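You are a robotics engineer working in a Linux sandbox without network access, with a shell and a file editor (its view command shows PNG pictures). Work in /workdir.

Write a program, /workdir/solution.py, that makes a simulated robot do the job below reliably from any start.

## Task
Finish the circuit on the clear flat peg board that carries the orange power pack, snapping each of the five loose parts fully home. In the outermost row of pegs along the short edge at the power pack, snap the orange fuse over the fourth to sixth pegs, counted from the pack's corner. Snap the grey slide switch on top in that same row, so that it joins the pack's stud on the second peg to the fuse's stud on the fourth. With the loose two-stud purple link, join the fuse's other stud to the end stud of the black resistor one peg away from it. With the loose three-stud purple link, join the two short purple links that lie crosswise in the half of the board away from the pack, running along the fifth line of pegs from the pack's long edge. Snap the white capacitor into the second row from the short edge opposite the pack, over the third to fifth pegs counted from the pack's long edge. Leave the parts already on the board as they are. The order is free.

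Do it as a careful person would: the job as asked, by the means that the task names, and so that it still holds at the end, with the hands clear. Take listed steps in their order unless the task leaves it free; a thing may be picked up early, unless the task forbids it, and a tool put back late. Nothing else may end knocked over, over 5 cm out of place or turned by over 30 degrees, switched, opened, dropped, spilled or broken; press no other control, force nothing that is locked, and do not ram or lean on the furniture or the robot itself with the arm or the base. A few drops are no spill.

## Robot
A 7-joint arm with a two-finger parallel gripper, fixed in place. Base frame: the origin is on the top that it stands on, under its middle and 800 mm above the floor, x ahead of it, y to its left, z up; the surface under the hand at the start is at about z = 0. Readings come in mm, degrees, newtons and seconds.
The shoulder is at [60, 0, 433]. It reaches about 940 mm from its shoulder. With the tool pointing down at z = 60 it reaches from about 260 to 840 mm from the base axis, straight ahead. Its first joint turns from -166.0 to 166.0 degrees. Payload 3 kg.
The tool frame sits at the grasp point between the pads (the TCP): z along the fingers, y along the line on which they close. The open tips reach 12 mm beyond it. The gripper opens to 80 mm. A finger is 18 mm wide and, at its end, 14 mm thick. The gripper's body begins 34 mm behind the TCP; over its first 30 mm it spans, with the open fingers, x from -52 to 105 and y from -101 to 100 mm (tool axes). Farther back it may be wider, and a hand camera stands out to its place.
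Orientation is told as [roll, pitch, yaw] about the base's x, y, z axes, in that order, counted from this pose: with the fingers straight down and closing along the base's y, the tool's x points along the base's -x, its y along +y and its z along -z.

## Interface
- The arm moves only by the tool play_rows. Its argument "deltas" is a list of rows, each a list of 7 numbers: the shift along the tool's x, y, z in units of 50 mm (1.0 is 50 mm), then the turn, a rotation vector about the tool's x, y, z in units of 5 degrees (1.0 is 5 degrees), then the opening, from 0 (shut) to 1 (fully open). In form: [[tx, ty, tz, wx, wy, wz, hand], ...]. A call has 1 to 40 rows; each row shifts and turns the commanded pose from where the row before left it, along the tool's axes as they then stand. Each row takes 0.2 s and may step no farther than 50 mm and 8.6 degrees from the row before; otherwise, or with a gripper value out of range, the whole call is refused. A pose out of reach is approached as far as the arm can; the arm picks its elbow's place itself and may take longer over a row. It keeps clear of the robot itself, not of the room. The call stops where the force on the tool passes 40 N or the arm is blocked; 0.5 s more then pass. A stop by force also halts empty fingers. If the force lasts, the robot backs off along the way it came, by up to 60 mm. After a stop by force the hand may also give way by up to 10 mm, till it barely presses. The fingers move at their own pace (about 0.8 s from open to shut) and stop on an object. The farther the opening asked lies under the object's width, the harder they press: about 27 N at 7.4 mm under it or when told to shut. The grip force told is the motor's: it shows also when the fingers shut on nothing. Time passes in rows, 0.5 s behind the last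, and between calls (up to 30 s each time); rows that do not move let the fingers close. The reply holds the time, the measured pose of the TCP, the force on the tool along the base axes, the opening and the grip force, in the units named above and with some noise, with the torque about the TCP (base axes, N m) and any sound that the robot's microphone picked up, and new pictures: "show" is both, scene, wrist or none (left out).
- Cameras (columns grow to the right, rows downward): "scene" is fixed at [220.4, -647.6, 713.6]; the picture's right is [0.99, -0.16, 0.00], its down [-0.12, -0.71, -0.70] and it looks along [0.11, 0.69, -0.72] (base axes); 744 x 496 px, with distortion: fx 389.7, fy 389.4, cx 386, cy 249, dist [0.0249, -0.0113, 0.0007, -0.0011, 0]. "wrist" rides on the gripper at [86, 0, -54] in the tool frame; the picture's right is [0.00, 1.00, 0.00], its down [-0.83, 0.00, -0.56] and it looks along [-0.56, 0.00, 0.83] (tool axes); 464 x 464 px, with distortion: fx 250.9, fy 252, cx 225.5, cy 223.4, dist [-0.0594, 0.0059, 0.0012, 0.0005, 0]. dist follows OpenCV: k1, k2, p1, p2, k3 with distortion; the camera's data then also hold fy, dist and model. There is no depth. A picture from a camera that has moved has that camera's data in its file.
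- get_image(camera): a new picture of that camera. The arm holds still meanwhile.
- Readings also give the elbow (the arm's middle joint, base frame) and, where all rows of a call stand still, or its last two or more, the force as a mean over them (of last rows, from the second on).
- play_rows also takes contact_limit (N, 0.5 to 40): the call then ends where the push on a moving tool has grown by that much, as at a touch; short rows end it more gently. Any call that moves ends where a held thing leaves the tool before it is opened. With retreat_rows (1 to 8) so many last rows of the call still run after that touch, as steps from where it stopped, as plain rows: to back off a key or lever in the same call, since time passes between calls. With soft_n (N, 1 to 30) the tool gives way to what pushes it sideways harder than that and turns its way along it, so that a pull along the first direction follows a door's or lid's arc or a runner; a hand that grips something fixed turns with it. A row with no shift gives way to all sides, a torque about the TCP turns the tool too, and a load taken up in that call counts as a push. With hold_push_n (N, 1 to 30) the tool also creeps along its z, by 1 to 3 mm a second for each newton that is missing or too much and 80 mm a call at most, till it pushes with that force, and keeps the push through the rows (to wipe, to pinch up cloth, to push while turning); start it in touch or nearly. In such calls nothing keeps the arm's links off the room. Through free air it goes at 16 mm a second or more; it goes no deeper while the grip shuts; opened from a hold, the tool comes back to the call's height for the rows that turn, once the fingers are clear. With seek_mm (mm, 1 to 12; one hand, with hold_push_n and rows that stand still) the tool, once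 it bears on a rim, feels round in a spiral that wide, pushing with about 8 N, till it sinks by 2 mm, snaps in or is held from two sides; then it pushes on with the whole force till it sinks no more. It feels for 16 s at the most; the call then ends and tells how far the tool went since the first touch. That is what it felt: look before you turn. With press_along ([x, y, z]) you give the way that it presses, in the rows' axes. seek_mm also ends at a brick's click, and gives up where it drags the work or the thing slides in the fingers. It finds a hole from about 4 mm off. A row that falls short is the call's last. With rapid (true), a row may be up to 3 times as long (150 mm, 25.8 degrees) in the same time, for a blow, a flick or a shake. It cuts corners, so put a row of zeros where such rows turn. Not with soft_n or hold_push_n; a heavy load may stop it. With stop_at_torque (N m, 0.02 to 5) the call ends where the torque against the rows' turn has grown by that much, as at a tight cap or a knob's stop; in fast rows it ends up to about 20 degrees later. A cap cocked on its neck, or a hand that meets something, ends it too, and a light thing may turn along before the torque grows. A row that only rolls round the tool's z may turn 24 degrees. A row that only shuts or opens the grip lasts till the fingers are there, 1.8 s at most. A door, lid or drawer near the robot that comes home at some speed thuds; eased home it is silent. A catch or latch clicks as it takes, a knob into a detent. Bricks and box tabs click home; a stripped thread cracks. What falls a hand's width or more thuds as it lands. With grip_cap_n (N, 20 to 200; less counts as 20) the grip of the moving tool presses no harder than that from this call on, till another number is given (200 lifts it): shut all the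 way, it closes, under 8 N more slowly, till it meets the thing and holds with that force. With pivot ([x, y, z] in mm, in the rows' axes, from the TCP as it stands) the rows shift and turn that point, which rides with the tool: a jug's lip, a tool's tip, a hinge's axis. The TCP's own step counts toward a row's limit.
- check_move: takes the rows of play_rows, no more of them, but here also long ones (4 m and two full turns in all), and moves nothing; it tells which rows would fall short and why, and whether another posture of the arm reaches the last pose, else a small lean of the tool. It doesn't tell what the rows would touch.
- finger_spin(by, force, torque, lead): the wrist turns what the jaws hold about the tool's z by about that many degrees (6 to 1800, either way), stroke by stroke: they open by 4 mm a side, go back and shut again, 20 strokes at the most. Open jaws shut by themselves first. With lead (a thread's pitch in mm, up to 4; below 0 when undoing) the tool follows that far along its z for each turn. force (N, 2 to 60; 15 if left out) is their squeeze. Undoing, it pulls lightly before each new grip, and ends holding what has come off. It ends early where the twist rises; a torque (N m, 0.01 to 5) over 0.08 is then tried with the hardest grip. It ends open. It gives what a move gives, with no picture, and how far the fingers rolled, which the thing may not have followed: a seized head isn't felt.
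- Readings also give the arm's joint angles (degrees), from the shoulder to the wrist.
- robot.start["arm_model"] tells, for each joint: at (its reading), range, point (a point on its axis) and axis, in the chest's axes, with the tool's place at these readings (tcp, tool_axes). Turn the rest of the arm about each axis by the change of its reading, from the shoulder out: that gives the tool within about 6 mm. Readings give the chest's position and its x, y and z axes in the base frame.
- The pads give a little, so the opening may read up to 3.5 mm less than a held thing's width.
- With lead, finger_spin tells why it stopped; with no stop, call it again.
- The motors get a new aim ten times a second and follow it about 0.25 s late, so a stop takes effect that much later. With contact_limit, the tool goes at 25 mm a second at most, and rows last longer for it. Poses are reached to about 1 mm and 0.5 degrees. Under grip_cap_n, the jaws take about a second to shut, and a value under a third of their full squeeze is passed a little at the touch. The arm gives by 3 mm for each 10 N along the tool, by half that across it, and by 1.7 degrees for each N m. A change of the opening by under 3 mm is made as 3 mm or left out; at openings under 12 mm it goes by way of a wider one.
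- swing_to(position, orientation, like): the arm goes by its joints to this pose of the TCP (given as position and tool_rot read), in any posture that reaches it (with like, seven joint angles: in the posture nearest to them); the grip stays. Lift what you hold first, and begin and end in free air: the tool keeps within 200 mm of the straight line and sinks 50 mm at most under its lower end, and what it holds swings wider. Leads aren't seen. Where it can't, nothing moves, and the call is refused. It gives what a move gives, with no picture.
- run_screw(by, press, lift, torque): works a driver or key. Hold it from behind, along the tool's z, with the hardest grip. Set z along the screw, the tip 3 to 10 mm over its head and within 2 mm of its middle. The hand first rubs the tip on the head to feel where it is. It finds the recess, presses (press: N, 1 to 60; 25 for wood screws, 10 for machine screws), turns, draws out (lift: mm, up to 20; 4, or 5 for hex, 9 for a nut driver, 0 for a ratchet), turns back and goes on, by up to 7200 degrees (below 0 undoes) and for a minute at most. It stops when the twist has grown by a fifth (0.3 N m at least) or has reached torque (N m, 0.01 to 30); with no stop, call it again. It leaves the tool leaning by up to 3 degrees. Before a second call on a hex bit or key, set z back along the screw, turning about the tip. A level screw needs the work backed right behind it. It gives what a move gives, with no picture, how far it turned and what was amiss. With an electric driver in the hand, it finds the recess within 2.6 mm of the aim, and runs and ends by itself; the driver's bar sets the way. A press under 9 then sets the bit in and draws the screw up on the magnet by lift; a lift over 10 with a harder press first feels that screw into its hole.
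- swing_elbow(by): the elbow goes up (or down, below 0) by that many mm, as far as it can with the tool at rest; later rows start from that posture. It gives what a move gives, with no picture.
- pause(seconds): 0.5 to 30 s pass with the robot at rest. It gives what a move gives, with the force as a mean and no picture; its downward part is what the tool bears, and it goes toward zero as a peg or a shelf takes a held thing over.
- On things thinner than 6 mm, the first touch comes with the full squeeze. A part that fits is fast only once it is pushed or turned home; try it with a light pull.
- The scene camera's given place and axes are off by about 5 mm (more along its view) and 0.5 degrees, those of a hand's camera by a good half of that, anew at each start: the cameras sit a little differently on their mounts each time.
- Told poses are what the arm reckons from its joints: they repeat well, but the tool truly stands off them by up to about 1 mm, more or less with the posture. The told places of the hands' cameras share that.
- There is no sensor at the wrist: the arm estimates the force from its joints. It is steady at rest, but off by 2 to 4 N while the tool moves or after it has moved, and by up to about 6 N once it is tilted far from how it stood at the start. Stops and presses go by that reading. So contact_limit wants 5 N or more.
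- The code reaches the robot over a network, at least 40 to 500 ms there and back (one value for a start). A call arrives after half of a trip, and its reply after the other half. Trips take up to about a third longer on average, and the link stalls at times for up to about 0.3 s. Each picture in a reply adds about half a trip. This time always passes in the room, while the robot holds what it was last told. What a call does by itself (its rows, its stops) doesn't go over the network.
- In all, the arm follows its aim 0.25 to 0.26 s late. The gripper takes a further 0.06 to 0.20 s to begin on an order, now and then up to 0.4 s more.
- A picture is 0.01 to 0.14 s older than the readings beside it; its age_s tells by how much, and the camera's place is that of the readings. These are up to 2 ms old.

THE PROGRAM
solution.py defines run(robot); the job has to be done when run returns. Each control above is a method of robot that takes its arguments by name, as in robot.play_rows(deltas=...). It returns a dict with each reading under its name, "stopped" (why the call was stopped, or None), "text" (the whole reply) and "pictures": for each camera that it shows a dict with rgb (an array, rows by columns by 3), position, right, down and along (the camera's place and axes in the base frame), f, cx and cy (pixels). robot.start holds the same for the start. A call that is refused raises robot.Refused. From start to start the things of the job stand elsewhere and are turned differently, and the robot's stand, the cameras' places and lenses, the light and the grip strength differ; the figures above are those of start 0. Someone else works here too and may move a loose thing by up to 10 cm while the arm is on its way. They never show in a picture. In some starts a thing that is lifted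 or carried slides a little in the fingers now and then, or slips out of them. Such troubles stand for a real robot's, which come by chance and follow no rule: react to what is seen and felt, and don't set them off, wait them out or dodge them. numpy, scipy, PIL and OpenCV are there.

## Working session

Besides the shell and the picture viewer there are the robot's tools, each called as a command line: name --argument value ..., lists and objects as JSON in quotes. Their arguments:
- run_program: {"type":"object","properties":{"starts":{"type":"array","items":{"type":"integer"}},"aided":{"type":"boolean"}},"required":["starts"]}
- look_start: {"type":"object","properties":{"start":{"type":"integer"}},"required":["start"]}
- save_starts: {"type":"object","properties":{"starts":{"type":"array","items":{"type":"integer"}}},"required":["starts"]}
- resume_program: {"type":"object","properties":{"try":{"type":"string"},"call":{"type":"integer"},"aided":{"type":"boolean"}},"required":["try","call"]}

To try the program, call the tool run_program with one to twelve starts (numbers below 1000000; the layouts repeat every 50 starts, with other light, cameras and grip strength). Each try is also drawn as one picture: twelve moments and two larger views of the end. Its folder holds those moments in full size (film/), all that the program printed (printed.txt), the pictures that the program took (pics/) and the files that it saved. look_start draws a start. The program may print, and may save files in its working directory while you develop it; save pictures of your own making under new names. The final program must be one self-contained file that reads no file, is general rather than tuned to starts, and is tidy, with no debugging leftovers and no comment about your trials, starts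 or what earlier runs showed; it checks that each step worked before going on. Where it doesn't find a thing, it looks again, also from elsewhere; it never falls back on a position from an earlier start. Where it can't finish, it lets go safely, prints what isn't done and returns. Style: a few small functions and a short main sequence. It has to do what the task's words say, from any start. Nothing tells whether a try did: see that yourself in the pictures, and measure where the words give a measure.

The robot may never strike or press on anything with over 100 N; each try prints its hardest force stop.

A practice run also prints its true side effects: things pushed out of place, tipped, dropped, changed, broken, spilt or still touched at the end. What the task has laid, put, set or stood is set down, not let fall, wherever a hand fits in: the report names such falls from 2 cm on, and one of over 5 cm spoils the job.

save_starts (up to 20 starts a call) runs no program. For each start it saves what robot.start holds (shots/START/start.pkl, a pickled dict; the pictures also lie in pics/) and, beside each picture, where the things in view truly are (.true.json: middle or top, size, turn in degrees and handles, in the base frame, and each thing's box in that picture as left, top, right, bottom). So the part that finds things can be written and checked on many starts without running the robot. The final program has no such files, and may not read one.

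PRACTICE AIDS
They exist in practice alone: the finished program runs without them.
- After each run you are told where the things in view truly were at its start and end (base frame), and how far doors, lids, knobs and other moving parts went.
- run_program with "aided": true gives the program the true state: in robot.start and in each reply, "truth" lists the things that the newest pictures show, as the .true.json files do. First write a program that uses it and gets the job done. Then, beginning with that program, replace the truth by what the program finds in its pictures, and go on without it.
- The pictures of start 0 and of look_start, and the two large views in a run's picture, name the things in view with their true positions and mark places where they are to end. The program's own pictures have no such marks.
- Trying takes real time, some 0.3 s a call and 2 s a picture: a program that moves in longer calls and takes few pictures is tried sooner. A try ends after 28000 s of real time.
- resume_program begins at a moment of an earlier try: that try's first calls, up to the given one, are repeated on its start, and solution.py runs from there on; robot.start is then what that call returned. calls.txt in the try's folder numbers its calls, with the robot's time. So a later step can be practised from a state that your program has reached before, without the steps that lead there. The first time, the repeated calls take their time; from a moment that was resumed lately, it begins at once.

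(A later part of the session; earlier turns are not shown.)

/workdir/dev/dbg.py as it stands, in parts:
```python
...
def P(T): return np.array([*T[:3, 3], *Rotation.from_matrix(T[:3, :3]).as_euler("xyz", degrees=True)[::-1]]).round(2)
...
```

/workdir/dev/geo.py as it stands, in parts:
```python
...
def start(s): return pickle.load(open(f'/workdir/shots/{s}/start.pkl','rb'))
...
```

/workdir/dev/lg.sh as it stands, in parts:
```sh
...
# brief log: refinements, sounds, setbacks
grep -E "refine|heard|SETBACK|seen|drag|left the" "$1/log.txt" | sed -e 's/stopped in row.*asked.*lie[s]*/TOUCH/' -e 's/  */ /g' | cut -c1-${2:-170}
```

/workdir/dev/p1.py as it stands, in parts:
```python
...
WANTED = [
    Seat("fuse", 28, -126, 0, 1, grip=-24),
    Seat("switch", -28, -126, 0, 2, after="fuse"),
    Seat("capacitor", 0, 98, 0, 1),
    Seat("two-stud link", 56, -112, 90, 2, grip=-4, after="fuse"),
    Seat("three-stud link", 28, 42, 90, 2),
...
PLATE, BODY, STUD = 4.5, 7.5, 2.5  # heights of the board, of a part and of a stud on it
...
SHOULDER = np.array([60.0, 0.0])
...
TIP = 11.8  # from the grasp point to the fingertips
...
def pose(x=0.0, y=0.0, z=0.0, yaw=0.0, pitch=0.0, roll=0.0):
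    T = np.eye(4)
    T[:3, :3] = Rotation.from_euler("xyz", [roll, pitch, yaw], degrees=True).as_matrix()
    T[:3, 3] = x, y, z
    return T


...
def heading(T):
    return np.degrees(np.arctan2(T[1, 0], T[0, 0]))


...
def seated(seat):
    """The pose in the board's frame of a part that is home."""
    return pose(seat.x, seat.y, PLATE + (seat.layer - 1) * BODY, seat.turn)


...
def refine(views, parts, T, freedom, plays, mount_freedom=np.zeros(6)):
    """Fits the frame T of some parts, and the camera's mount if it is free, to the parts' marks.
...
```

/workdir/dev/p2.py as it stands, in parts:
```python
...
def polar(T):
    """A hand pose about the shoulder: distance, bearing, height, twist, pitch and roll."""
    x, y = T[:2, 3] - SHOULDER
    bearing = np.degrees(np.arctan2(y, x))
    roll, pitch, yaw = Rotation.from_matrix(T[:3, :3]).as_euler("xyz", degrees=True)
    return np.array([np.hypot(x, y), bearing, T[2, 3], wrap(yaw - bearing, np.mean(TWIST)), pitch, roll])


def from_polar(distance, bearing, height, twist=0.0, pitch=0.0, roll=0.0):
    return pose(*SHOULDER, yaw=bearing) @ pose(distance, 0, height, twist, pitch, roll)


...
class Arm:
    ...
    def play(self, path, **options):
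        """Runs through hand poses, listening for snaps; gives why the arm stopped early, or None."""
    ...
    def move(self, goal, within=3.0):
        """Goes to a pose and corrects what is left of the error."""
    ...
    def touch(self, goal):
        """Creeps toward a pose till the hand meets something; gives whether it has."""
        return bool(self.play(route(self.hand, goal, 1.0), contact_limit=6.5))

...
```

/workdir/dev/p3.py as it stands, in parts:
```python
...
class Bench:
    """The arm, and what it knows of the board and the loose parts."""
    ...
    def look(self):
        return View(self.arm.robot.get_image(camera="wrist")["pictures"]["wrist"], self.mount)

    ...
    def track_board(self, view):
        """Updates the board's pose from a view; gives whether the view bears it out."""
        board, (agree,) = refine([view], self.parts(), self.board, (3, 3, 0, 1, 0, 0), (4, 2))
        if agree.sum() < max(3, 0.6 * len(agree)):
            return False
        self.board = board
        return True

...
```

```bash
cd /workdir && grep "slide_part/drag" runs/017_start0/log.txt | head -14 | cut -c1-210 | sed -e 's/stopped in row.*asked.*/TOUCH/'; echo; grep "slide_part/drag" runs/017_start14/log.txt | head -24 | cut -c1-180| sed -e 's/stopped in row.*asked.*/TOUCH/'
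```

```text
#137 fetch/slide_part/drag/open t245.4 [397.7, 110.3, 148.5] [-0.2, 0.3, 108.0] F [-0.4, -0.9, -1.0] w 0.0 20.2  mean force: [-0.45, -0.85, -0.92]
#138 slide_part/drag/travel/move t249.5 [279.9, 68.1, 95.7] [0.0, 19.9, 17.8] F [0.6, -0.3, -0.1] w 0.0 19.6 
#139 slide_part/drag/travel/move t250.9 [280.2, 67.8, 37.5] [0.0, 20.0, 17.8] F [0.3, 0.0, 0.0] w 0.0 19.1 
#140 fetch/slide_part/drag/touch t255.1 [279.5, 67.6, 24.6] [0.0, 19.9, 17.3] F [-0.1, -0.2, 1.5] w 0.0 19.2 TOUCH
#141 fit_next/fetch/slide_part/drag t256.8 [279.4, 67.7, 23.9] [0.0, 19.6, 17.4] F [0.8, -1.0, 10.5] w 0.0 19.6  mean force: [0.64, -0.52, 9.41]
#142 fit_next/fetch/slide_part/drag t259.7 [309.5, 77.8, 14.5] [0.1, 20.4, 17.4] F [2.1, -5.9, 9.9] w 2.9 3.5 stopped in row 11: the force on the tool passed its limit at 40 N (the readings are from after the s
#143 slide_part/drag/rise/move t261.3 [309.3, 78.1, 95.2] [0.1, 20.3, 17.4] F [0.2, -0.3, 1.1] w 0.0 0.1  stops so far: 1, the hardest at 40 N
#146 fetch/slide_part/drag/open t268.1 [395.4, 113.9, 150.6] [0.2, 0.3, 108.7] F [-1.2, -0.7, -0.1] w 0.0 0.0  mean force: [-1.24, -0.63, -0.23] stops so far: 1, the hardest at 40 N
#147 slide_part/drag/travel/move t272.3 [282.1, 67.5, 94.4] [0.1, 19.1, 16.8] F [0.9, -0.3, 0.9] w 0.0 0.0  stops so far: 1, the hardest at 40 N
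#148 slide_part/drag/travel/move t273.6 [281.4, 67.7, 37.2] [0.0, 19.6, 16.7] F [-0.8, -0.6, 2.3] w 0.0 0.1  stops so far: 1, the hardest at 40 N
#149 fetch/slide_part/drag/touch t277.9 [281.4, 68.2, 24.4] [0.0, 19.5, 16.7] F [-0.4, 0.0, 2.8] w 0.0 0.0 TOUCH
#150 fit_next/fetch/slide_part/drag t279.6 [281.3, 67.8, 23.9] [0.2, 19.1, 16.6] F [1.6, 1.6, 10.3] w 0.0 0.2  mean force: [1.12, 1.18, 8.58] stops so far: 1, the hardest at 40 N
#151 fit_next/fetch/slide_part/drag t282.4 [312.4, 76.4, 14.4] [0.1, 19.3, 16.5] F [0.0, -0.7, 2.9] w 0.0 0.3 stopped in row 10: the force on the tool passed its limit at 40 N (the readings are from after the s
#152 slide_part/drag/rise/move t283.9 [311.9, 75.9, 94.6] [0.1, 19.3, 16.5] F [1.4, -1.3, 0.3] w 0.0 0.0  stops so far: 2, the hardest at 40 N

#159 next_seat/slide_part/drag/open t248.0 [614.6, 120.3, 150.6] [0.1, 0.3, 102.5] F [0.7, 1.4, -1.6] w 0.0 19.8  mean force: [0.76, 1.43, -1.6]
#160 slide_part/drag/travel/move t251.5 [595.5, 101.0, 94.5] [0.2, -0.1, 13.8] F [-0.2, 1.2, 0.8] w 0.0 19.1 
#161 slide_part/drag/travel/move t252.8 [595.5, 100.3, 35.9] [0.2, -0.1, 14.3] F [-0.1, 1.4, 0.5] w 0.0 19.3 
#162 next_seat/slide_part/drag/touch t256.9 [596.0, 100.2, 22.4] [0.2, 0.0, 14.3] F [-1.6, 1.0, 2.0] w 0.0 19.5 stopped in row 17: the force on the tool changed by as much as was a
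#163 fit_next/next_seat/slide_part/drag t258.5 [596.2, 100.3, 22.0] [0.1, -0.1, 14.3] F [-3.1, -0.5, 8.6] w 0.0 19.4  mean force: [-3.66, -0.08, 8.64]
#164 fit_next/next_seat/slide_part/drag t263.6 [510.0, 129.0, 13.2] [-0.1, -0.2, 14.2] F [0.2, 1.2, 1.7] w 0.0 0.1 stopped in row 22: the force on the tool passed its limit at 40 N
#165 slide_part/drag/rise/move t265.1 [510.1, 128.3, 93.6] [-0.2, -0.3, 14.1] F [-0.1, 0.4, -1.6] w 0.0 0.0  stops so far: 1, the hardest at 40 N
#178 fetch/slide_part/drag/open t299.2 [629.1, 453.8, 150.7] [0.1, -0.2, 128.7] F [-0.8, 0.1, 0.0] w 0.0 0.0  mean force: [-0.8, 0.11, -0.02] stops so far: 1, the hardest at 40 N
#179 slide_part/drag/travel/move t302.9 [650.7, 503.7, 94.8] [-0.1, 8.5, -144.6] F [-2.0, 0.6, 0.2] w 0.0 0.1  stops so far: 1, the hardest at 40 N
#180 slide_part/drag/travel/move t304.1 [649.5, 503.2, 37.0] [-0.1, 8.6, -144.7] F [-0.9, 1.6, -0.1] w 0.0 0.1  stops so far: 1, the hardest at 40 N
#181 fetch/slide_part/drag/touch t308.4 [650.4, 503.5, 23.1] [-0.1, 8.6, -144.7] F [-0.4, 1.0, 0.5] w 0.0 0.1 stopped in row 18: the force on the tool changed by as much as was ask
#182 fit_next/fetch/slide_part/drag t310.0 [651.8, 505.2, 22.6] [-0.1, 8.7, -144.7] F [-2.4, 1.0, 9.8] w 0.4 1.5  mean force: [-2.35, 0.79, 8.78] stops so far: 1, the hardest at 40
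#183 fit_next/fetch/slide_part/drag t313.3 [616.6, 468.4, 13.5] [0.0, 9.1, -144.7] F [7.4, 9.2, 11.5] w 0.0 0.0  stops so far: 1, the hardest at 40 N
#184 slide_part/drag/rise/move t314.7 [613.5, 465.8, 86.4] [0.1, 8.3, -144.7] F [0.4, 1.0, 0.4] w 0.0 0.1  stops so far: 1, the hardest at 40 N
#185 slide_part/drag/rise/move t315.8 [616.3, 468.6, 94.7] [0.0, 9.0, -144.7] F [-1.1, 0.0, -0.4] w 0.0 0.1  stops so far: 1, the hardest at 40 N
#188 fetch/slide_part/drag/open t321.8 [625.0, 440.2, 150.3] [-0.2, 0.1, 128.0] F [-0.9, 0.5, -0.8] w 0.0 0.0  mean force: [-0.93, 0.46, -0.87] stops so far: 1, the hardest at 40 N
#189 slide_part/drag/travel/move t325.5 [652.9, 505.9, 95.0] [-0.3, 9.5, -144.3] F [-1.6, 0.9, 1.9] w 0.0 0.0  stops so far: 1, the hardest at 40 N
#190 slide_part/drag/travel/move t326.7 [653.1, 504.9, 37.0] [0.2, 9.5, -144.3] F [-0.6, 1.2, -0.3] w 0.0 0.1  stops so far: 1, the hardest at 40 N
#191 fetch/slide_part/drag/touch t331.4 [653.7, 505.9, 20.5] [0.2, 9.6, -143.8] F [-1.6, 1.8, 3.0] w 0.0 0.0  stops so far: 1, the hardest at 40 N
#285 fetch/slide_part/drag/open t539.0 [630.8, 453.8, 149.5] [0.2, 0.1, 128.5] F [0.3, -0.5, 0.1] w 0.0 0.0  mean force: [0.34, -0.46, 0.1] stops so far: 1, the hardest at 40 N
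#286 slide_part/drag/travel/move t542.6 [650.2, 502.9, 94.9] [0.1, 8.8, -144.6] F [-0.5, 0.8, -0.6] w 0.0 0.0  stops so far: 1, the hardest at 40 N
#287 slide_part/drag/travel/move t543.8 [649.4, 503.7, 36.9] [0.1, 8.4, -144.6] F [-0.6, 1.8, -0.2] w 0.0 0.1  stops so far: 1, the hardest at 40 N
#288 fetch/slide_part/drag/touch t548.5 [650.3, 504.0, 23.5] [0.1, 8.5, -144.7] F [-1.3, 2.1, 1.4] w 0.0 0.1 stopped in row 20: the force on the tool changed by as much as was aske
#289 fit_next/fetch/slide_part/drag t550.1 [651.5, 506.2, 22.9] [0.0, 8.6, -144.7] F [-3.2, 1.0, 10.7] w 0.0 0.1  mean force: [-3.26, 1.06, 8.33] stops so far: 1, the hardest at 40
```

View /workdir/runs/017_start7/film.png

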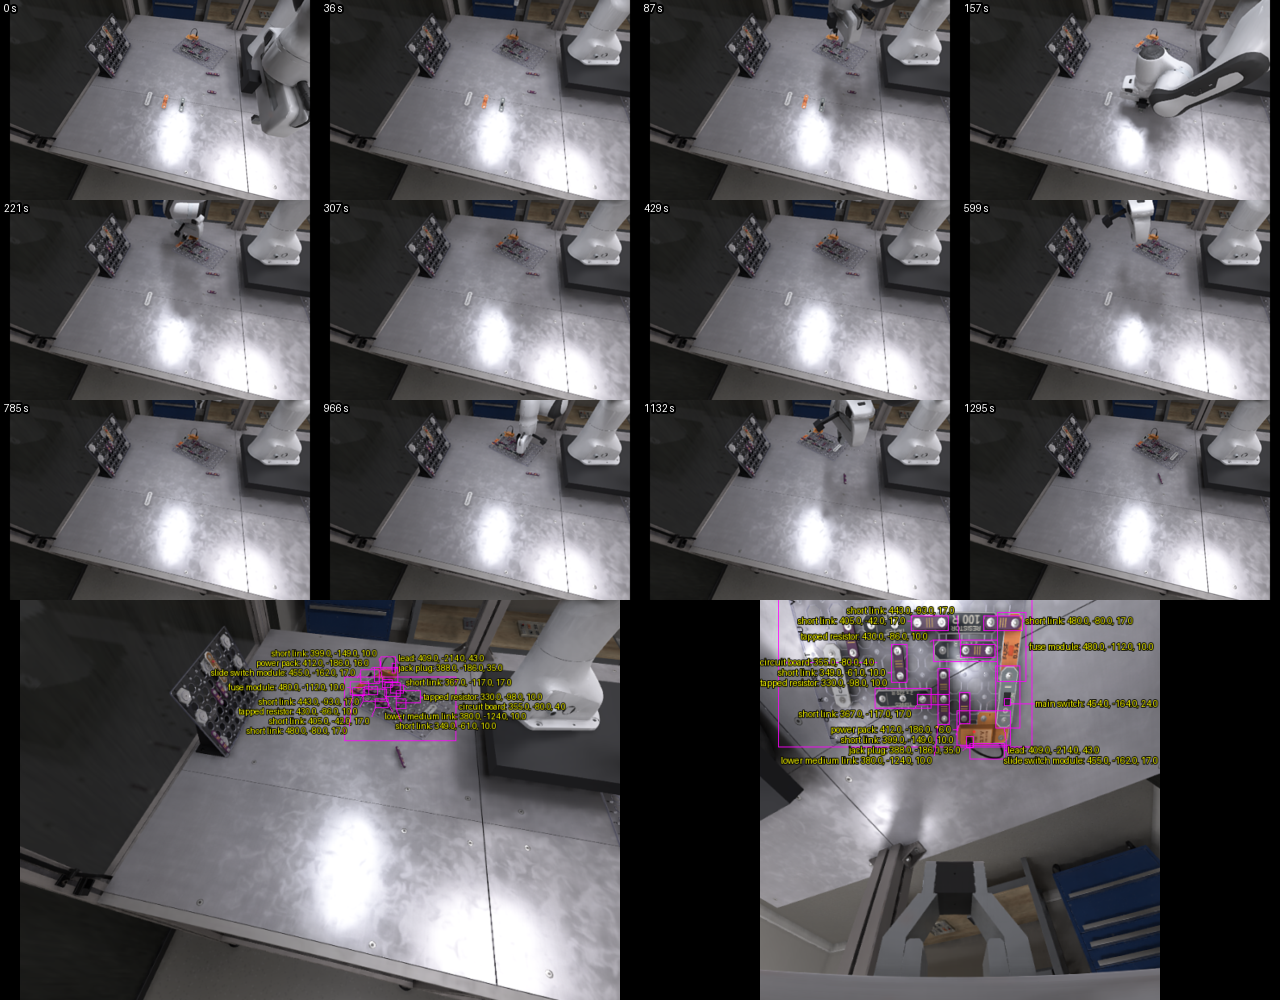

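```bash
cd /workdir && for r in 7 14; do grep -E "slide_board/drag(/touch)? t|slide_board/find_board.*PIC" -A1 runs/017_start$r/log.txt | grep -E "drag( |/touch)|refine" | cut -c1-170 | sed -e 's/stopped in row.*asked.*/TOUCH/' -e 's/hardest.*//' -e 's/stops so far.*//' -e 's/^\(#[0-9]*\) [a-z_/]*/\1/'; echo; done; grep -n -E "^#(9[0-9]|1[0-3][0-9]) " runs/017_start7/log.txt | grep -E "press|heard" | awk 'NR%2==1' | cut -c1-140 | sed -e 's/^[0-9]*:\(#[0-9]*\) [a-z_/]*/\1/' -e 's/stopped in row.*/TOUCH/' -e 's/hardest.*//'; grep -h heard runs/017_start{0,7,14}/log.txt | sed -e 's/.*heard/heard/' | cut -c1-30 | sort | uniq -c
```

```text
#507 t925.2 [321.9, -131.9, 18.3] [0.2, 4.8, -25.7] F [-1.4, -1.2, 3.9] w 0.0 28.2 stopped in row 16: the force on the tool changed by as
#508 t926.8 [321.8, -131.8, 17.1] [0.3, 4.7, -25.7] F [-2.9, -1.0, 14.4] w 0.0 27.6  mean force: [-2.71, -1.04, 13.17] 
#509 t927.9 [322.0, -131.7, 18.6] [0.4, 4.9, -25.7] F [-1.5, -0.3, 3.1] w 0.7 0.0 stopped in row 3: the force on the tool passed its l
   refine board [353.79 -73.56   0.    63.96   0.     0.  ] d [ 2.96 -0.59  0.   -1.04  0.    0.  ] ['34/35'] 
#516 t944.6 [323.8, -128.7, 17.4] [0.1, 4.5, -30.1] F [1.7, -1.2, -0.4] w 0.0 0.1 stopped in row 17: the force on the tool changed by as 
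#517 t946.2 [323.8, -128.6, 17.0] [0.2, 4.1, -30.1] F [1.2, -2.8, 14.4] w 0.0 0.0  mean force: [0.99, -2.52, 13.55] 
#518 t949.0 [350.9, -157.9, 17.4] [0.4, 4.4, -29.8] F [-0.8, -1.2, 1.3] w 0.0 0.0 stopped in row 11: the force on the tool passed its 
   refine board [ 379.65 -101.14    0.     64.88    0.      0.  ] d [-1.19 -0.16  0.   -0.12  0.    0.  ] ['34/35'] 
#525 t966.0 [322.7, -75.9, 18.7] [0.0, 8.7, -16.7] F [0.3, -0.7, 0.9] w 0.0 0.0 stopped in row 16: the force on the tool changed by as mu
#526 t967.6 [322.7, -75.8, 18.2] [0.1, 8.7, -16.7] F [0.9, -2.1, 14.6] w 0.0 0.1  mean force: [0.56, -1.79, 13.94] 
#527 t972.0 [401.8, -104.5, 18.0] [0.0, 8.6, -16.5] F [-5.6, 2.5, 17.0] w 0.2 0.8  
   refine board [ 457.84 -129.7     0.     64.52    0.      0.  ] d [ 1.17  2.93  0.   -0.48  0.    0.  ] ['33/35'] 
#681 t1281.2 [429.4, -184.8, 17.2] [-0.1, 4.4, -26.8] F [-0.2, 0.5, 1.2] w 0.0 28.1 stopped in row 17: the force on the tool changed b
#682 t1282.8 [429.4, -184.9, 17.0] [-0.1, 4.2, -26.8] F [-3.0, 3.8, 14.9] w 0.0 27.8  mean force: [-3.0, 3.64, 13.71] 
#683 t1288.4 [324.5, -133.5, 17.1] [-0.2, 3.9, -26.9] F [1.8, -1.3, 12.6] w 0.0 28.3  
   refine board [353.96 -79.46   0.    63.02   0.     0.  ] d [ 1.32 -1.55  0.   -1.98  0.    0.  ] ['38/39'] 

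#169 t278.2 [833.5, -5.1, 18.1] [-0.1, 7.7, 174.6] F [-1.1, 0.6, 2.2] w 0.0 0.1 stopped in row 18: the force on the tool changed by as mu
#170 t279.8 [835.9, -5.4, 17.6] [-0.1, 8.1, 174.5] F [-5.5, 0.5, 14.4] w 0.0 0.1  mean force: [-4.86, 1.01, 11.83] 
#171 t287.3 [680.0, -5.7, 17.6] [-0.3, 8.4, 174.5] F [6.7, 1.4, 18.1] w 0.0 0.0  
   refine board [ 700.42   82.1     0.   -106.68    0.      0.  ] d [-2.12 -0.32  0.    3.32  0.    0.  ] ['37/37'] 
#1115 t2358.0 [679.6, -5.3, 18.5] [-0.3, 6.5, 174.5] F [-1.7, 1.0, 0.4] w 0.0 0.0 stopped in row 16: the force on the tool changed by 
#1116 t2359.6 [682.0, -5.3, 17.6] [-0.1, 7.1, 174.5] F [-4.7, 2.0, 15.7] w 0.4 0.4  mean force: [-4.27, 1.61, 13.16] 
#1117 t2366.5 [828.4, -4.2, 17.7] [0.0, 7.1, 174.6] F [-7.5, 1.2, 15.0] w 0.0 0.1  
   refine board [ 843.37   82.62    0.   -102.8     0.      0.  ] d [-2.36 -1.29  0.    2.2   0.    0.  ] ['36/37'] 

#90 t174.8 [453.5, -156.0, 27.8] [-0.3, -0.2, -115.4] F [-0.1, -0.3, 2.8] w 21.2 36.5 TOUCH
#92 t177.6 [453.5, -156.2, 52.2] [-0.3, -0.2, -115.4] F [-0.2, 0.7, -1.4] w 26.2 0.1  
#95 t180.8 [453.3, -156.3, 52.0] [0.1, 0.1, -115.4] F [0.1, 1.1, -1.5] w 13.3 0.0  
#97 t184.5 [453.2, -156.0, 32.6] [0.0, 0.1, -115.8] F [0.5, 1.1, 0.2] w 13.3 0.0 TOUCH
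#99 t186.5 [453.5, -156.2, 32.3] [0.0, 0.0, -115.8] F [-0.8, 2.5, 8.6] w 13.3 0.5  
#101 t188.5 [453.5, -155.2, 30.8] [0.1, 0.0, -115.8] F [-0.8, 2.6, 13.6] w 13.3 0.2  
#103 t190.5 [453.6, -155.2, 30.8] [0.1, 0.0, -115.8] F [-1.4, 2.5, 20.2] w 13.3 0.1  
#105 t192.4 [453.5, -155.3, 30.7] [0.3, 0.0, -115.8] F [0.7, 1.9, 27.4] w 13.3 0.1  
#107 t195.1 [453.3, -155.5, 47.8] [0.1, 0.1, -115.7] F [-0.7, 0.0, 1.4] w 13.3 0.0  
#109 t199.2 [454.2, -156.5, 30.9] [-0.1, 0.0, -115.8] F [-1.3, 0.5, 2.4] w 13.3 0.1 TOUCH
#111 t201.1 [454.2, -156.6, 30.8] [0.0, 0.0, -115.8] F [-0.3, 2.0, 10.3] w 13.3 0.0  
#113 t203.2 [454.2, -156.6, 30.8] [0.0, -0.1, -115.8] F [-3.1, 1.2, 18.2] w 13.3 0.3  
#115 t205.2 [454.2, -156.6, 30.7] [0.1, 0.0, -115.8] F [-2.2, 3.1, 26.3] w 13.3 0.1  
#117 t207.2 [454.1, -156.7, 30.7] [0.3, -0.1, -115.8] F [-0.1, 2.4, 33.8] w 13.3 0.1  
#119 t209.8 [453.1, -156.1, 39.4] [-0.1, 0.0, -115.8] F [-0.2, -0.4, 1.4] w 13.3 0.1  
#121 t214.0 [453.6, -156.0, 30.9] [-0.1, 0.0, -115.3] F [-0.9, 1.0, 5.2] w 13.3 0.1  
#123 t215.9 [453.6, -156.0, 30.8] [0.1, 0.0, -115.3] F [0.9, 0.1, 12.8] w 13.3 0.0  
#125 t217.9 [453.6, -156.1, 30.8] [0.1, 0.0, -115.3] F [-0.3, 1.9, 21.2] w 13.3 0.1  
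#127 t220.0 [453.6, -156.1, 30.7] [0.2, -0.1, -115.3] F [-0.9, 1.2, 28.7] w 13.3 0.0  
#129 t222.6 [453.3, -156.2, 46.0] [0.0, 0.0, -115.3] F [-1.7, 0.3, 0.6] w 13.3 0.0  
#131 t226.8 [453.7, -156.4, 31.0] [-0.1, 0.0, -115.8] F [-1.6, 0.6, 2.7] w 13.3 0.1 TOUCH
#133 t228.8 [453.8, -156.5, 30.9] [-0.1, 0.0, -115.8] F [-2.8, 2.2, 10.7] w 13.3 0.0  
#135 t230.8 [453.7, -156.5, 30.9] [0.2, -0.1, -115.8] F [-3.4, 1.5, 18.6] w 13.3 0.1  
#137 t232.8 [453.7, -156.5, 30.8] [0.4, -0.1, -115.8] F [-1.2, 0.5, 25.9] w 13.3 0.0  
#139 t234.9 [453.7, -156.5, 30.8] [0.3, -0.1, -115.8] F [-2.5, 2.3, 34.2] w 13.3 0.2  
      6 heard: snap
      3 heard: snap hardest press of b
```

```bash
cd /workdir && for r in 0 7 14; do echo start $r; grep -A2 "snap/miss/look" runs/017_start$r/log.txt | grep -E "refine" | grep -v board | cut -c1-130; done; awk '/^#(8[4-9]|9[0-4]) /{p=1} /^#95 /{p=0} p' runs/017_start7/log.txt | cut -c1-150 | sed -e 's/hardest.*//' ; grep -E "heard" runs/017_start{0,7,14}/log.txt | sed -e 's/^[^#]*\(#[0-9]*\) [a-z_/]*/\1/' -e 's/hardest.*//' | cut -c1-120
```

```text
start 0
   refine fuse [ 399.99  -19.8     5.79 -166.51    0.32    0.  ] d [ 0.76 -0.1  -0.01  0.09  0.32 -0.  ] ['4/4'] 
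   refine switch [ 454.74   -7.6    13.3  -166.86    0.11    0.  ] d [ 0.34  0.22 -0.   -0.41  0.11  0.  ] ['2/4'] 
   refine capacitor [ 480.48 -231.48    5.79 -166.67   -0.      0.  ] d [-0.12  0.18 -0.01 -0.42 -0.    0.  ] ['4/4'] 
start 7
   refine fuse [ 477.98 -105.36    5.71   63.72   -0.05    0.  ] d [ 0.36 -0.29 -0.09 -0.59 -0.05  0.  ] ['4/4'] 
   refine switch [ 453.46 -156.26   13.35   64.31    0.35    0.  ] d [-0.05 -0.06  0.05 -0.11  0.35 -0.  ] ['4/4'] 
   refine two-stud link [476.85 -74.73  13.27 154.28  -0.07   0.  ] d [ 0.19 -0.03 -0.03 -0.11 -0.07  0.  ] ['3/3'] 
   refine capacitor [369.47 -88.     5.82  63.82   0.21   0.  ] d [-0.25  0.32  0.02 -0.82  0.21 -0.  ] ['3/4'] 
start 14
   refine fuse [ 718.31   84.42    5.79 -103.47    0.23    0.  ] d [ 0.58  0.13 -0.01 -0.51  0.23  0.  ] ['4/4'] 
   refine switch [ 731.03  138.57   13.32 -102.83    0.25    0.  ] d [ 0.38 -0.37  0.02  0.07  0.25 -0.  ] ['2/4'] 
   refine two-stud link [725.79  54.65  13.26 -12.9   -0.02   0.  ] d [ 0.42 -0.12 -0.04  0.34 -0.02 -0.  ] ['3/3'] 
#84 place/carry/travel/move t168.9 [453.8, -155.0, 50.0] [-0.1, -0.2, -115.9] F [-0.5, -1.5, 1.3] w 21.2 36.0  
#85 persist/fit_next/place/look PIC wrist
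   refine board [352.08 -76.39   0.    64.42   0.     0.  ] d [-0.1  -0.27  0.    0.11  0.    0.  ] ['15/15'] 
   refine switch [ 453.91 -155.64   35.59   64.08    0.04    0.1 ] d [-0.47 -0.4  -0.01 -0.02 -0.16  0.  ] ['4/4'] 
#86 persist/fit_next/place/move t170.4 [452.7, -155.6, 33.4] [-0.1, -0.2, -115.9] F [-2.1, 0.0, 0.5] w 21.2 36.2  
#87 persist/fit_next/place/move t171.4 [454.0, -155.4, 33.3] [-0.1, -0.2, -115.4] F [-2.0, -1.0, 0.4] w 21.2 35.9  
#88 persist/fit_next/place/look PIC wrist
   refine board [351.83 -76.41   0.    64.46   0.     0.  ] d [-0.13  0.22  0.    0.04  0.    0.  ] ['10/10'] 
   refine switch [ 453.8  -155.67   18.85   64.59    0.06    0.1 ] d [ 0.19  0.44 -0.04  0.01  0.02  0.  ] ['3/4'] 
#89 persist/fit_next/place/move t172.9 [453.6, -155.8, 30.4] [0.3, 0.1, -115.4] F [-0.2, -0.4, 0.4] w 21.2 35.7  
#90 persist/fit_next/place/touch t174.8 [453.5, -156.0, 27.8] [-0.3, -0.2, -115.4] F [-0.1, -0.3, 2.8] w 21.2 36.5 stopped in row 6: the force on the 
#91 fit_next/place/release/open t176.6 [453.5, -156.0, 27.8] [-0.3, -0.2, -115.4] F [-0.1, -0.9, 0.4] w 26.2 0.1  mean force: [-0.04, -0.75, 0.58] har
#92 fit_next/place/release/move t177.6 [453.5, -156.2, 52.2] [-0.3, -0.2, -115.4] F [-0.2, 0.7, -1.4] w 26.2 0.1  
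#93 fit_next/snap/miss/look PIC wrist
   refine board [351.87 -76.53   0.    64.42   0.     0.  ] d [-0.1  -0.08  0.   -0.04  0.    0.  ] ['14/16'] 
   refine switch [ 453.46 -156.26   13.35   64.31    0.35    0.  ] d [-0.05 -0.06  0.05 -0.11  0.35 -0.  ] ['4/4'] 
#94 persist/fit_next/snap/open t179.8 [453.5, -156.2, 52.1] [-0.3, -0.2, -115.4] F [-0.2, 0.7, -1.5] w 13.3 0.1  mean force: [-0.16, 0.77, -1.42] hard
#56 t121.8 [400.7, -19.9, 25.7] [0.2, 0.1, 13.2] F [0.9, -0.4, 2.5] w 0.0 19.4  heard: snap
#91 t173.2 [455.1, -7.9, 31.3] [0.1, -0.2, 14.0] F [0.5, 0.0, 14.6] w 13.3 0.0  heard: snap
#132 t236.2 [480.2, -231.8, 27.7] [0.0, -0.1, 13.9] F [-2.2, 0.6, 16.1] w 0.0 19.5  heard: snap
#69 t138.3 [477.5, -106.0, 25.6] [0.1, 0.0, -115.7] F [-2.1, 0.8, 17.2] w 0.0 26.7  heard: snap 
#171 t285.4 [478.3, -74.7, 31.0] [0.1, 0.3, -25.8] F [-3.9, 2.6, 15.0] w 0.0 28.0  heard: snap 
#565 t1037.5 [370.4, -88.2, 28.0] [0.2, 0.2, -115.2] F [-3.0, 1.2, 16.0] w 0.0 26.2  heard: snap 
#66 t123.3 [718.6, 85.4, 25.9] [-0.5, -0.4, 76.6] F [-3.9, -0.2, 15.8] w 0.0 18.6  heard: snap
#119 t190.9 [732.3, 139.0, 31.1] [0.0, 0.0, 77.5] F [-4.1, 1.0, 18.1] w 13.3 0.0  heard: snap
#154 t239.2 [725.7, 54.9, 31.4] [-0.1, 0.4, 167.0] F [-3.7, 1.5, 15.8] w 0.0 20.1  heard: snap
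```

```bash
cd /workdir && grep "refine board" runs/017_start7/log.txt | sed -n 3,4p | cut -c1-260; cat > dev/x1.py <<'EOF'

def run(robot):
    b = Bench(robot); arm = b.arm; arm.opening = 13
    b.mount = pose(*MOUNT)
    b.board = pose(351.87, -76.53, 0, 64.42); b.fitted.append(WANTED[0]); seat = WANTED[1]
    def show(tag): print(tag, P(inv(b.board @ seated(seat)) @ arm.hand)[:4], (inv(b.board)[:3,:3] @ arm.force).round(1), re.findall("heard.*", arm.reply["text"]))
    def measure():
        top = b.board @ seated(seat) @ pose(z=BODY + TIP, yaw=180)
        arm.move(pose(z=14) @ top); view = b.look(); b.track_board(view)
        for s in WANTED[:2]:
            home = b.board @ seated(s)
            T, _ = refine([view], [(s.name, pose())], home, (2, 2, 0.2, 2, 0.2, 0), (3, 2)); print("  ", s.name, P(inv(home) @ T))
    measure()
    top = b.board @ seated(seat) @ pose(z=BODY + TIP, yaw=180)
    arm.move(pose(z=3) @ top, 0.7); arm.touch(pose(z=-3) @ top)
    for i in range(5): arm.play([pose(z=-1.5) @ arm.hand] * 2)
    show("down")
    for d in ((1,0),(-1,0),(-1,0),(1,0),(0,1),(0,-1),(0,-1),(0,1)):
        step = b.board[:3,:3] @ [*d, 0]
        for i in range(2):
            arm.play([pose(*step*0.8) @ arm.hand] * 2)
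            if i or arm.snapped: show(d)
            if arm.snapped: break
        if arm.snapped: break
    measure()
EOF
M=$(grep "refine board" runs/017_start7/log.txt | grep -m1 "', '" | sed -e "s/.*'\] \[//" -e 's/\]//' | python3 -c "import sys;print(','.join(sys.stdin.read().split()))"); echo $M; sed -i "s/MOUNT/[$M]/" dev/x1.py; cat dev/p1.py dev/p2.py dev/p3.py dev/x1.py dev/dbg.py > solution.py
```

```text
   refine board [351.41 -76.31   0.    64.58   0.     0.  ] d [ 0.76 -3.3   0.   -0.61  0.    0.  ] ['32/32', '32/32', '30/32', '32/32', '32/32', '31/31', '32/32', '29/29'] [ 0.86 -2.8  -1.22  0.51 -0.28  0.01]
   refine board [351.86 -76.36   0.    64.41   0.     0.  ] d [ 0.15 -0.42  0.   -0.16  0.    0.  ] ['6/6'] 
0.86,-2.8,-1.22,0.51,-0.28,0.01
```

resume_program --try "runs/017_start7" --call 140 --aided true

```text
start 7: the program ran to its end; ended at 249 s after 13 calls; force stops 0; side effects: none; picture: runs/018_start7/film.png
truly, at the start (base frame, mm): circuit board middle [352.0, -77.0, 4.0], turned 65.0 degrees; main switch middle [400.0, 323.0, 12.0], slid to 0.0 (shut 0.0, open 6.0); slide switch module middle [400.0, 320.0, 5.0], turned -90.0 degrees; short link middle [270.0, 220.0, 5.0], turned -90.0 degrees; fuse module middle [480.0, 320.0, 5.0], turned -90.0 degrees; upper medium link middle [270.0, 100.0, 5.0], turned -90.0 degrees; capacitor module middle [560.0, 320.0, 6.0], turned -90.0 degrees
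truly, at the end (base frame, mm): circuit board middle [353.0, -78.0, 4.0], turned 65.0 degrees; main switch middle [453.0, -160.0, 24.0], slid to 0.0 (shut 0.0, open 6.0); slide switch module middle [455.0, -157.0, 17.0], turned 64.0 degrees; power pack middle [412.0, -183.0, 16.0], turned 65.0 degrees; fuse module middle [479.0, -107.0, 10.0], turned 64.0 degrees; short link middle [398.0, -146.0, 10.0], turned 65.0 degrees; lead middle [410.0, -211.0, 43.0]; jack plug middle [388.0, -184.0, 35.0], turned 65.0 degrees; short link middle [441.0, -89.0, 17.0], turned 65.0 degrees; tapped resistor middle [428.0, -82.0, 10.0], turned 65.0 degrees; lower medium link middle [379.0, -121.0, 10.0], turned 65.0 degrees; short link middle [366.0, -115.0, 17.0], turned 65.0 degrees; resistor module middle [440.0, -57.0, 10.0], turned 65.0 degrees; short link middle [402.0, -39.0, 17.0], turned 65.0 degrees; tapped resistor middle [328.0, -97.0, 10.0], turned 65.0 degrees; short link middle [346.0, -59.0, 10.0], turned 65.0 degrees
truly, parts that move: main switch slides from 0 (shut) to 6 (open) mm: 0 at the start, 0 to 0 on the way, 0 at the end
   fuse [ 0.04 -0.15 -0.02  0.07  0.   -0.  ]
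   switch [ 0.69 -0.03 -0.01 -0.02  0.    0.  ]
down [   0.35   -0.24   18.8  -179.69] [ 3.3  5.7 21.6] []
(1, 0) [   0.35   -0.24   18.8  -179.69] [ 1.3  3.6 20.8] []
   fuse [ 0.08 -0.14 -0.01 -0.07  0.    0.  ]
   switch [ 0.71 -0.2  -0.01 -0.04  0.   -0.  ]
```

```bash
cd /workdir && cut -c1-150 runs/018_start7/log.txt | sed -e 's/hardest.*//' -e 's/stopped in row.*/TOUCH/'; grep -E "^#(10[7-9]|11[0-8]) " runs/017_start7/log.txt | sed -e 's/^\(#[0-9]*\) [a-z_/]*/\1/' -e 's/hardest.*//' -e 's/stopped in row.*/TOUCH/'
```

```text
#1 measure/move t237.5 [453.4, -156.5, 44.8] [0.1, 0.0, -115.8] F [-2.6, 1.1, 1.1] w 13.3 0.1  
#2 measure/look PIC wrist
   refine board [352.21 -77.     0.    64.39   0.     0.  ] d [-0.28 -0.51  0.   -0.03  0.    0.  ] ['10/12'] 
   refine fuse [ 478.08 -106.24    4.48   64.46    0.      0.  ] d [ 0.04 -0.15 -0.02  0.07  0.   -0.  ] ['2/4'] 
   refine switch [ 454.06 -156.1    11.99   64.37    0.      0.  ] d [ 0.69 -0.03 -0.01 -0.02  0.    0.  ] ['2/2'] 
#3 move t239.1 [453.6, -156.4, 34.4] [0.1, 0.0, -115.3] F [-1.6, 1.1, 1.8] w 13.3 0.0  
#4 touch t241.2 [453.9, -156.3, 30.9] [0.1, 0.0, -115.3] F [-0.6, 1.3, 2.0] w 13.3 0.1 TOUCH
#5  t242.2 [453.9, -156.3, 30.9] [0.1, 0.0, -115.3] F [-0.9, 1.7, 4.5] w 13.3 0.1  
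#6  t243.2 [454.0, -156.4, 30.8] [0.1, 0.0, -115.3] F [-2.0, 3.0, 10.3] w 13.3 0.0  
#7  t244.1 [454.0, -156.4, 30.8] [0.1, 0.0, -115.3] F [-2.3, 3.6, 13.2] w 13.3 0.1  
#8  t245.1 [454.0, -156.4, 30.8] [0.0, 0.0, -115.3] F [-3.5, 4.7, 18.6] w 13.3 0.0  heard: snap 
#9  t246.1 [454.1, -156.5, 30.8] [0.0, 0.0, -115.3] F [-3.7, 5.4, 21.6] w 13.3 0.0  
#10  t247.1 [454.1, -156.5, 30.8] [0.1, 0.0, -115.3] F [-2.7, 2.7, 20.8] w 13.3 0.1  
#11 measure/move t248.1 [453.6, -155.4, 37.4] [0.1, 0.0, -115.8] F [-1.0, 0.6, 0.7] w 13.3 0.1  heard: pop 
#12 measure/move t249.1 [454.3, -157.0, 45.9] [-0.3, -0.4, -115.9] F [-0.5, 0.8, -0.5] w 13.3 0.0  
#13 measure/look PIC wrist
   refine board [352.35 -77.26   0.    64.35   0.     0.  ] d [-0.18 -0.24  0.   -0.04  0.    0.  ] ['11/13'] 
   refine fuse [ 478.22 -106.54    4.49   64.28    0.      0.  ] d [ 0.08 -0.14 -0.01 -0.07  0.    0.  ] ['2/4'] 
   refine switch [ 454.3  -156.48   11.99   64.31    0.      0.  ] d [ 0.71 -0.2  -0.01 -0.04  0.   -0.  ] ['2/2'] 
#107 t195.1 [453.3, -155.5, 47.8] [0.1, 0.1, -115.7] F [-0.7, 0.0, 1.4] w 13.3 0.0  
#108 t196.1 [453.7, -156.8, 38.7] [-0.1, 0.0, -115.3] F [0.0, 0.3, 1.8] w 13.3 0.1  
#109 t199.2 [454.2, -156.5, 30.9] [-0.1, 0.0, -115.8] F [-1.3, 0.5, 2.4] w 13.3 0.1 TOUCH
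#110 t200.2 [454.2, -156.6, 30.9] [-0.1, 0.0, -115.8] F [-1.6, 0.8, 4.9] w 13.3 0.1  
#111 t201.1 [454.2, -156.6, 30.8] [0.0, 0.0, -115.8] F [-0.3, 2.0, 10.3] w 13.3 0.0  
#112 t202.2 [454.2, -156.6, 30.8] [0.1, 0.0, -115.8] F [0.2, 0.1, 12.3] w 13.3 0.1  
#113 t203.2 [454.2, -156.6, 30.8] [0.0, -0.1, -115.8] F [-3.1, 1.2, 18.2] w 13.3 0.3  
#114 t204.2 [454.2, -156.6, 30.8] [0.1, 0.0, -115.8] F [-1.3, 2.0, 20.7] w 13.3 0.0  
#115 t205.2 [454.2, -156.6, 30.7] [0.1, 0.0, -115.8] F [-2.2, 3.1, 26.3] w 13.3 0.1  
#116 t206.2 [454.2, -156.6, 30.7] [0.2, -0.1, -115.8] F [-1.4, 1.2, 28.5] w 13.3 0.0  
#117 t207.2 [454.1, -156.7, 30.7] [0.3, -0.1, -115.8] F [-0.1, 2.4, 33.8] w 13.3 0.1  
#118 t208.8 [454.6, -156.6, 45.6] [0.0, 0.0, -115.8] F [-1.4, -0.4, 0.6] w 13.3 0.1  
```

```bash
cd /workdir && cat > dev/x1.py <<'EOF'

def run(robot):
    arm = Arm(robot)
    def show(tag):
        r = arm.reply; b = np.radians(polar(arm.hand)[1]); e = np.array(r["elbow"][:2]) - SHOULDER
        print(tag, round(r["t"]), polar(arm.hand)[:4].round(), r["joint angles"], "off", round(e @ [-np.sin(b), np.cos(b)]), r["elbow"][2], (r["stopped"] or "")[:60], "SHORT" * ("out of reach" in r["text"]))
    def swing(T):
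        d, b, z, tw, _, _ = polar(T)
        try: arm.reply = robot.swing_to(position=T[:3, 3].tolist(), orientation=[0, 0, float(heading(T))], like=[b, 20, 0, 130, 0, 30, -tw])
        except robot.Refused as e: print("refused", str(e)[:200])
    show("start")
    b0 = 50 if robot.start["position"][0] < 100 else 10
    swing(from_polar(500, b0, 270, -90)); show("swing")
    for tw in (0, 90, 180):
        arm.move(from_polar(360, b0, 270, tw)); show("rows")
        try: arm.reply = robot.swing_elbow(by=100); show("  elbow")
        except robot.Refused as e: print("refused", str(e)[:200])
    for tw in (-90, 180):
        swing(from_polar(360, b0, 140, tw)); show("swing")
    arm.move(from_polar(700, b0, 95, -90)); show("rows")
    try: arm.reply = robot.swing_elbow(by=100); show("  elbow")
    except robot.Refused as e: print("refused", str(e)[:200])
    print(arm.reply["text"][-300:])
EOF
cat dev/p1.py dev/p2.py dev/x1.py dev/dbg.py > solution.py
```

```text
(no output)
```

run_program --starts '[5,7]' --aided true

```text
start 5: the program ran to its end; ended at 7 s after 5 calls; force stops 0; side effects: none; picture: runs/019_start5/film.png
truly, at the start (base frame, mm): circuit board middle [537.0, 601.0, 4.0], turned 113.0 degrees; slide switch module middle [130.0, 550.0, 5.0], turned 0.0 degrees; short link middle [230.0, 420.0, 5.0], turned 0.0 degrees
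truly, at the end (base frame, mm): circuit board middle [537.0, 601.0, 4.0], turned 113.0 degrees; main switch middle [127.0, 550.0, 12.0], slid to 0.0 (shut 0.0, open 6.0); slide switch module middle [130.0, 550.0, 5.0], turned 0.0 degrees; short link middle [230.0, 420.0, 5.0], turned 0.0 degrees; fuse module middle [130.0, 630.0, 5.0], turned 0.0 degrees
truly, parts that move: main switch slides from 0 (shut) to 6 (open) mm: 0 at the start, 0 to 0 on the way, 0 at the end
start 0 [ 357.  115.  289. -115.] [49.6, -48.9, 72.3, 158.1, 57.6, 58.3, 74.2] off 235 660.0  
refused it found no way there; nothing moved
swing 0 [ 357.  115.  289. -115.] [49.6, -48.9, 72.3, 158.1, 57.6, 58.3, 74.2] off 235 660.0  
# 5 Traceback (most recent call last):
  File "solution.py", line 582, in run
    try: _run(_spy)
         ~~~~^^^^^^
  File "solution.py", line 521, in run
    arm.move(from_polar(360, b0, 270, tw)); show("rows")
    ~~~~~~~~^^^^^^^^^^^^^^^^^^^^^^^^^^^^^^
  File "solution.py", line 462, in move
    raise Setback("a pose is out of reach")
<run_path>.Setback: a pose is out of reach

start 7: the program ran to its end; ended at 38 s after 10 calls; force stops 1, the hardest at 51 N; side effects: none; picture: runs/019_start7/film.png
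truly, at the start (base frame, mm): circuit board middle [352.0, -77.0, 4.0], turned 65.0 degrees; main switch middle [400.0, 323.0, 12.0], slid to 0.0 (shut 0.0, open 6.0); slide switch module middle [400.0, 320.0, 5.0], turned -90.0 degrees; short link middle [270.0, 220.0, 5.0], turned -90.0 degrees; fuse module middle [480.0, 320.0, 5.0], turned -90.0 degrees; upper medium link middle [270.0, 100.0, 5.0], turned -90.0 degrees; capacitor module middle [560.0, 320.0, 6.0], turned -90.0 degrees
truly, at the end (base frame, mm): circuit board middle [352.0, -77.0, 4.0], turned 65.0 degrees; short link middle [803.0, 110.0, 110.0], turned -90.0 degrees; short link middle [803.0, 138.0, 110.0], turned -90.0 degrees; medium link middle [781.0, 222.0, 43.0], turned -90.0 degrees; capacitor module middle [560.0, 320.0, 6.0], turned -90.0 degrees; fuse module middle [480.0, 320.0, 5.0], turned -90.0 degrees; resistor module middle [439.0, -56.0, 10.0], turned 65.0 degrees; short link middle [440.0, -88.0, 17.0], turned 65.0 degrees; short link middle [401.0, -38.0, 17.0], turned 65.0 degrees; tapped resistor middle [427.0, -82.0, 10.0], turned 65.0 degrees; slide switch module middle [400.0, 320.0, 5.0], turned -90.0 degrees; tapped resistor middle [363.0, -20.0, 10.0], turned 65.0 degrees; short link middle [345.0, -58.0, 10.0], turned 65.0 degrees; short link middle [397.0, -145.0, 10.0], turned 65.0 degrees; lower medium link middle [378.0, -120.0, 10.0], turned 65.0 degrees; short link middle [365.0, -114.0, 17.0], turned 65.0 degrees
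truly, parts that move: main switch slides from 0 (shut) to 6 (open) mm: 0 at the start, 0 to 0 on the way, 0 at the end
start 0 [468.  68. 270. -68.] [67.5, 2.0, 0.9, 143.2, -0.1, 34.9, 68.4] off -1 746.0  
swing 3 [500.  10. 270. -90.] [22.5, 6.7, -12.3, 137.2, 2.3, 36.2, 88.4] off 7 738.0  
rows 7 [360.  10. 270.   0.] [22.8, -15.1, -14.3, 162.6, -7.1, 32.5, 5.1] off -21 759.1  
  elbow 8 [360.  10. 270.   0.] [22.8, -15.1, -14.3, 162.6, -7.1, 32.5, 5.1] off -21 759.1  SHORT
rows 11 [360.  10. 271.  90.] [35.2, -16.5, -28.2, 162.6, -14.2, 32.8, -80.2] off -43 757.0  
  elbow 12 [360.  10. 271.  90.] [35.2, -16.5, -28.2, 162.6, -14.2, 32.8, -80.1] off -43 757.0  SHORT
rows 16 [360.  10. 270. 180.] [48.8, -19.2, -43.5, 162.1, -23.3, 34.3, -163.6] off -74 751.2  
  elbow 17 [360.  10. 270. 180.] [38.7, -17.0, -32.1, 162.5, -16.2, 33.0, -168.7] off -51 755.9  SHORT
swing 23 [360.  10. 140. -90.] [30.5, 14.3, -13.7, 160.0, 27.0, 6.9, 70.5] off 36 719.8  
swing 30 [360.  10. 140. 180.] [-1.1, 13.7, 7.0, 160.6, -16.8, 6.3, -167.7] off -20 721.2  
# 10 Traceback (most recent call last):
  File "solution.py", line 582, in run
    try: _run(_spy)
         ~~~~^^^^^^
  File "solution.py", line 526, in run
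    arm.move(from_polar(700, b0, 95, -90)); show("rows")
    ~~~~~~~~^^^^^^^^^^^^^^^^^^^^^^^^^^^^^^
  File "solution.py", line 457, in move
    raise Setback(stopped)
<run_path>.Setback: stopped in row 38: the force on the tool passed its limit at 51 N (the readings are from after the stop); the commanded pose is now the measured one
```

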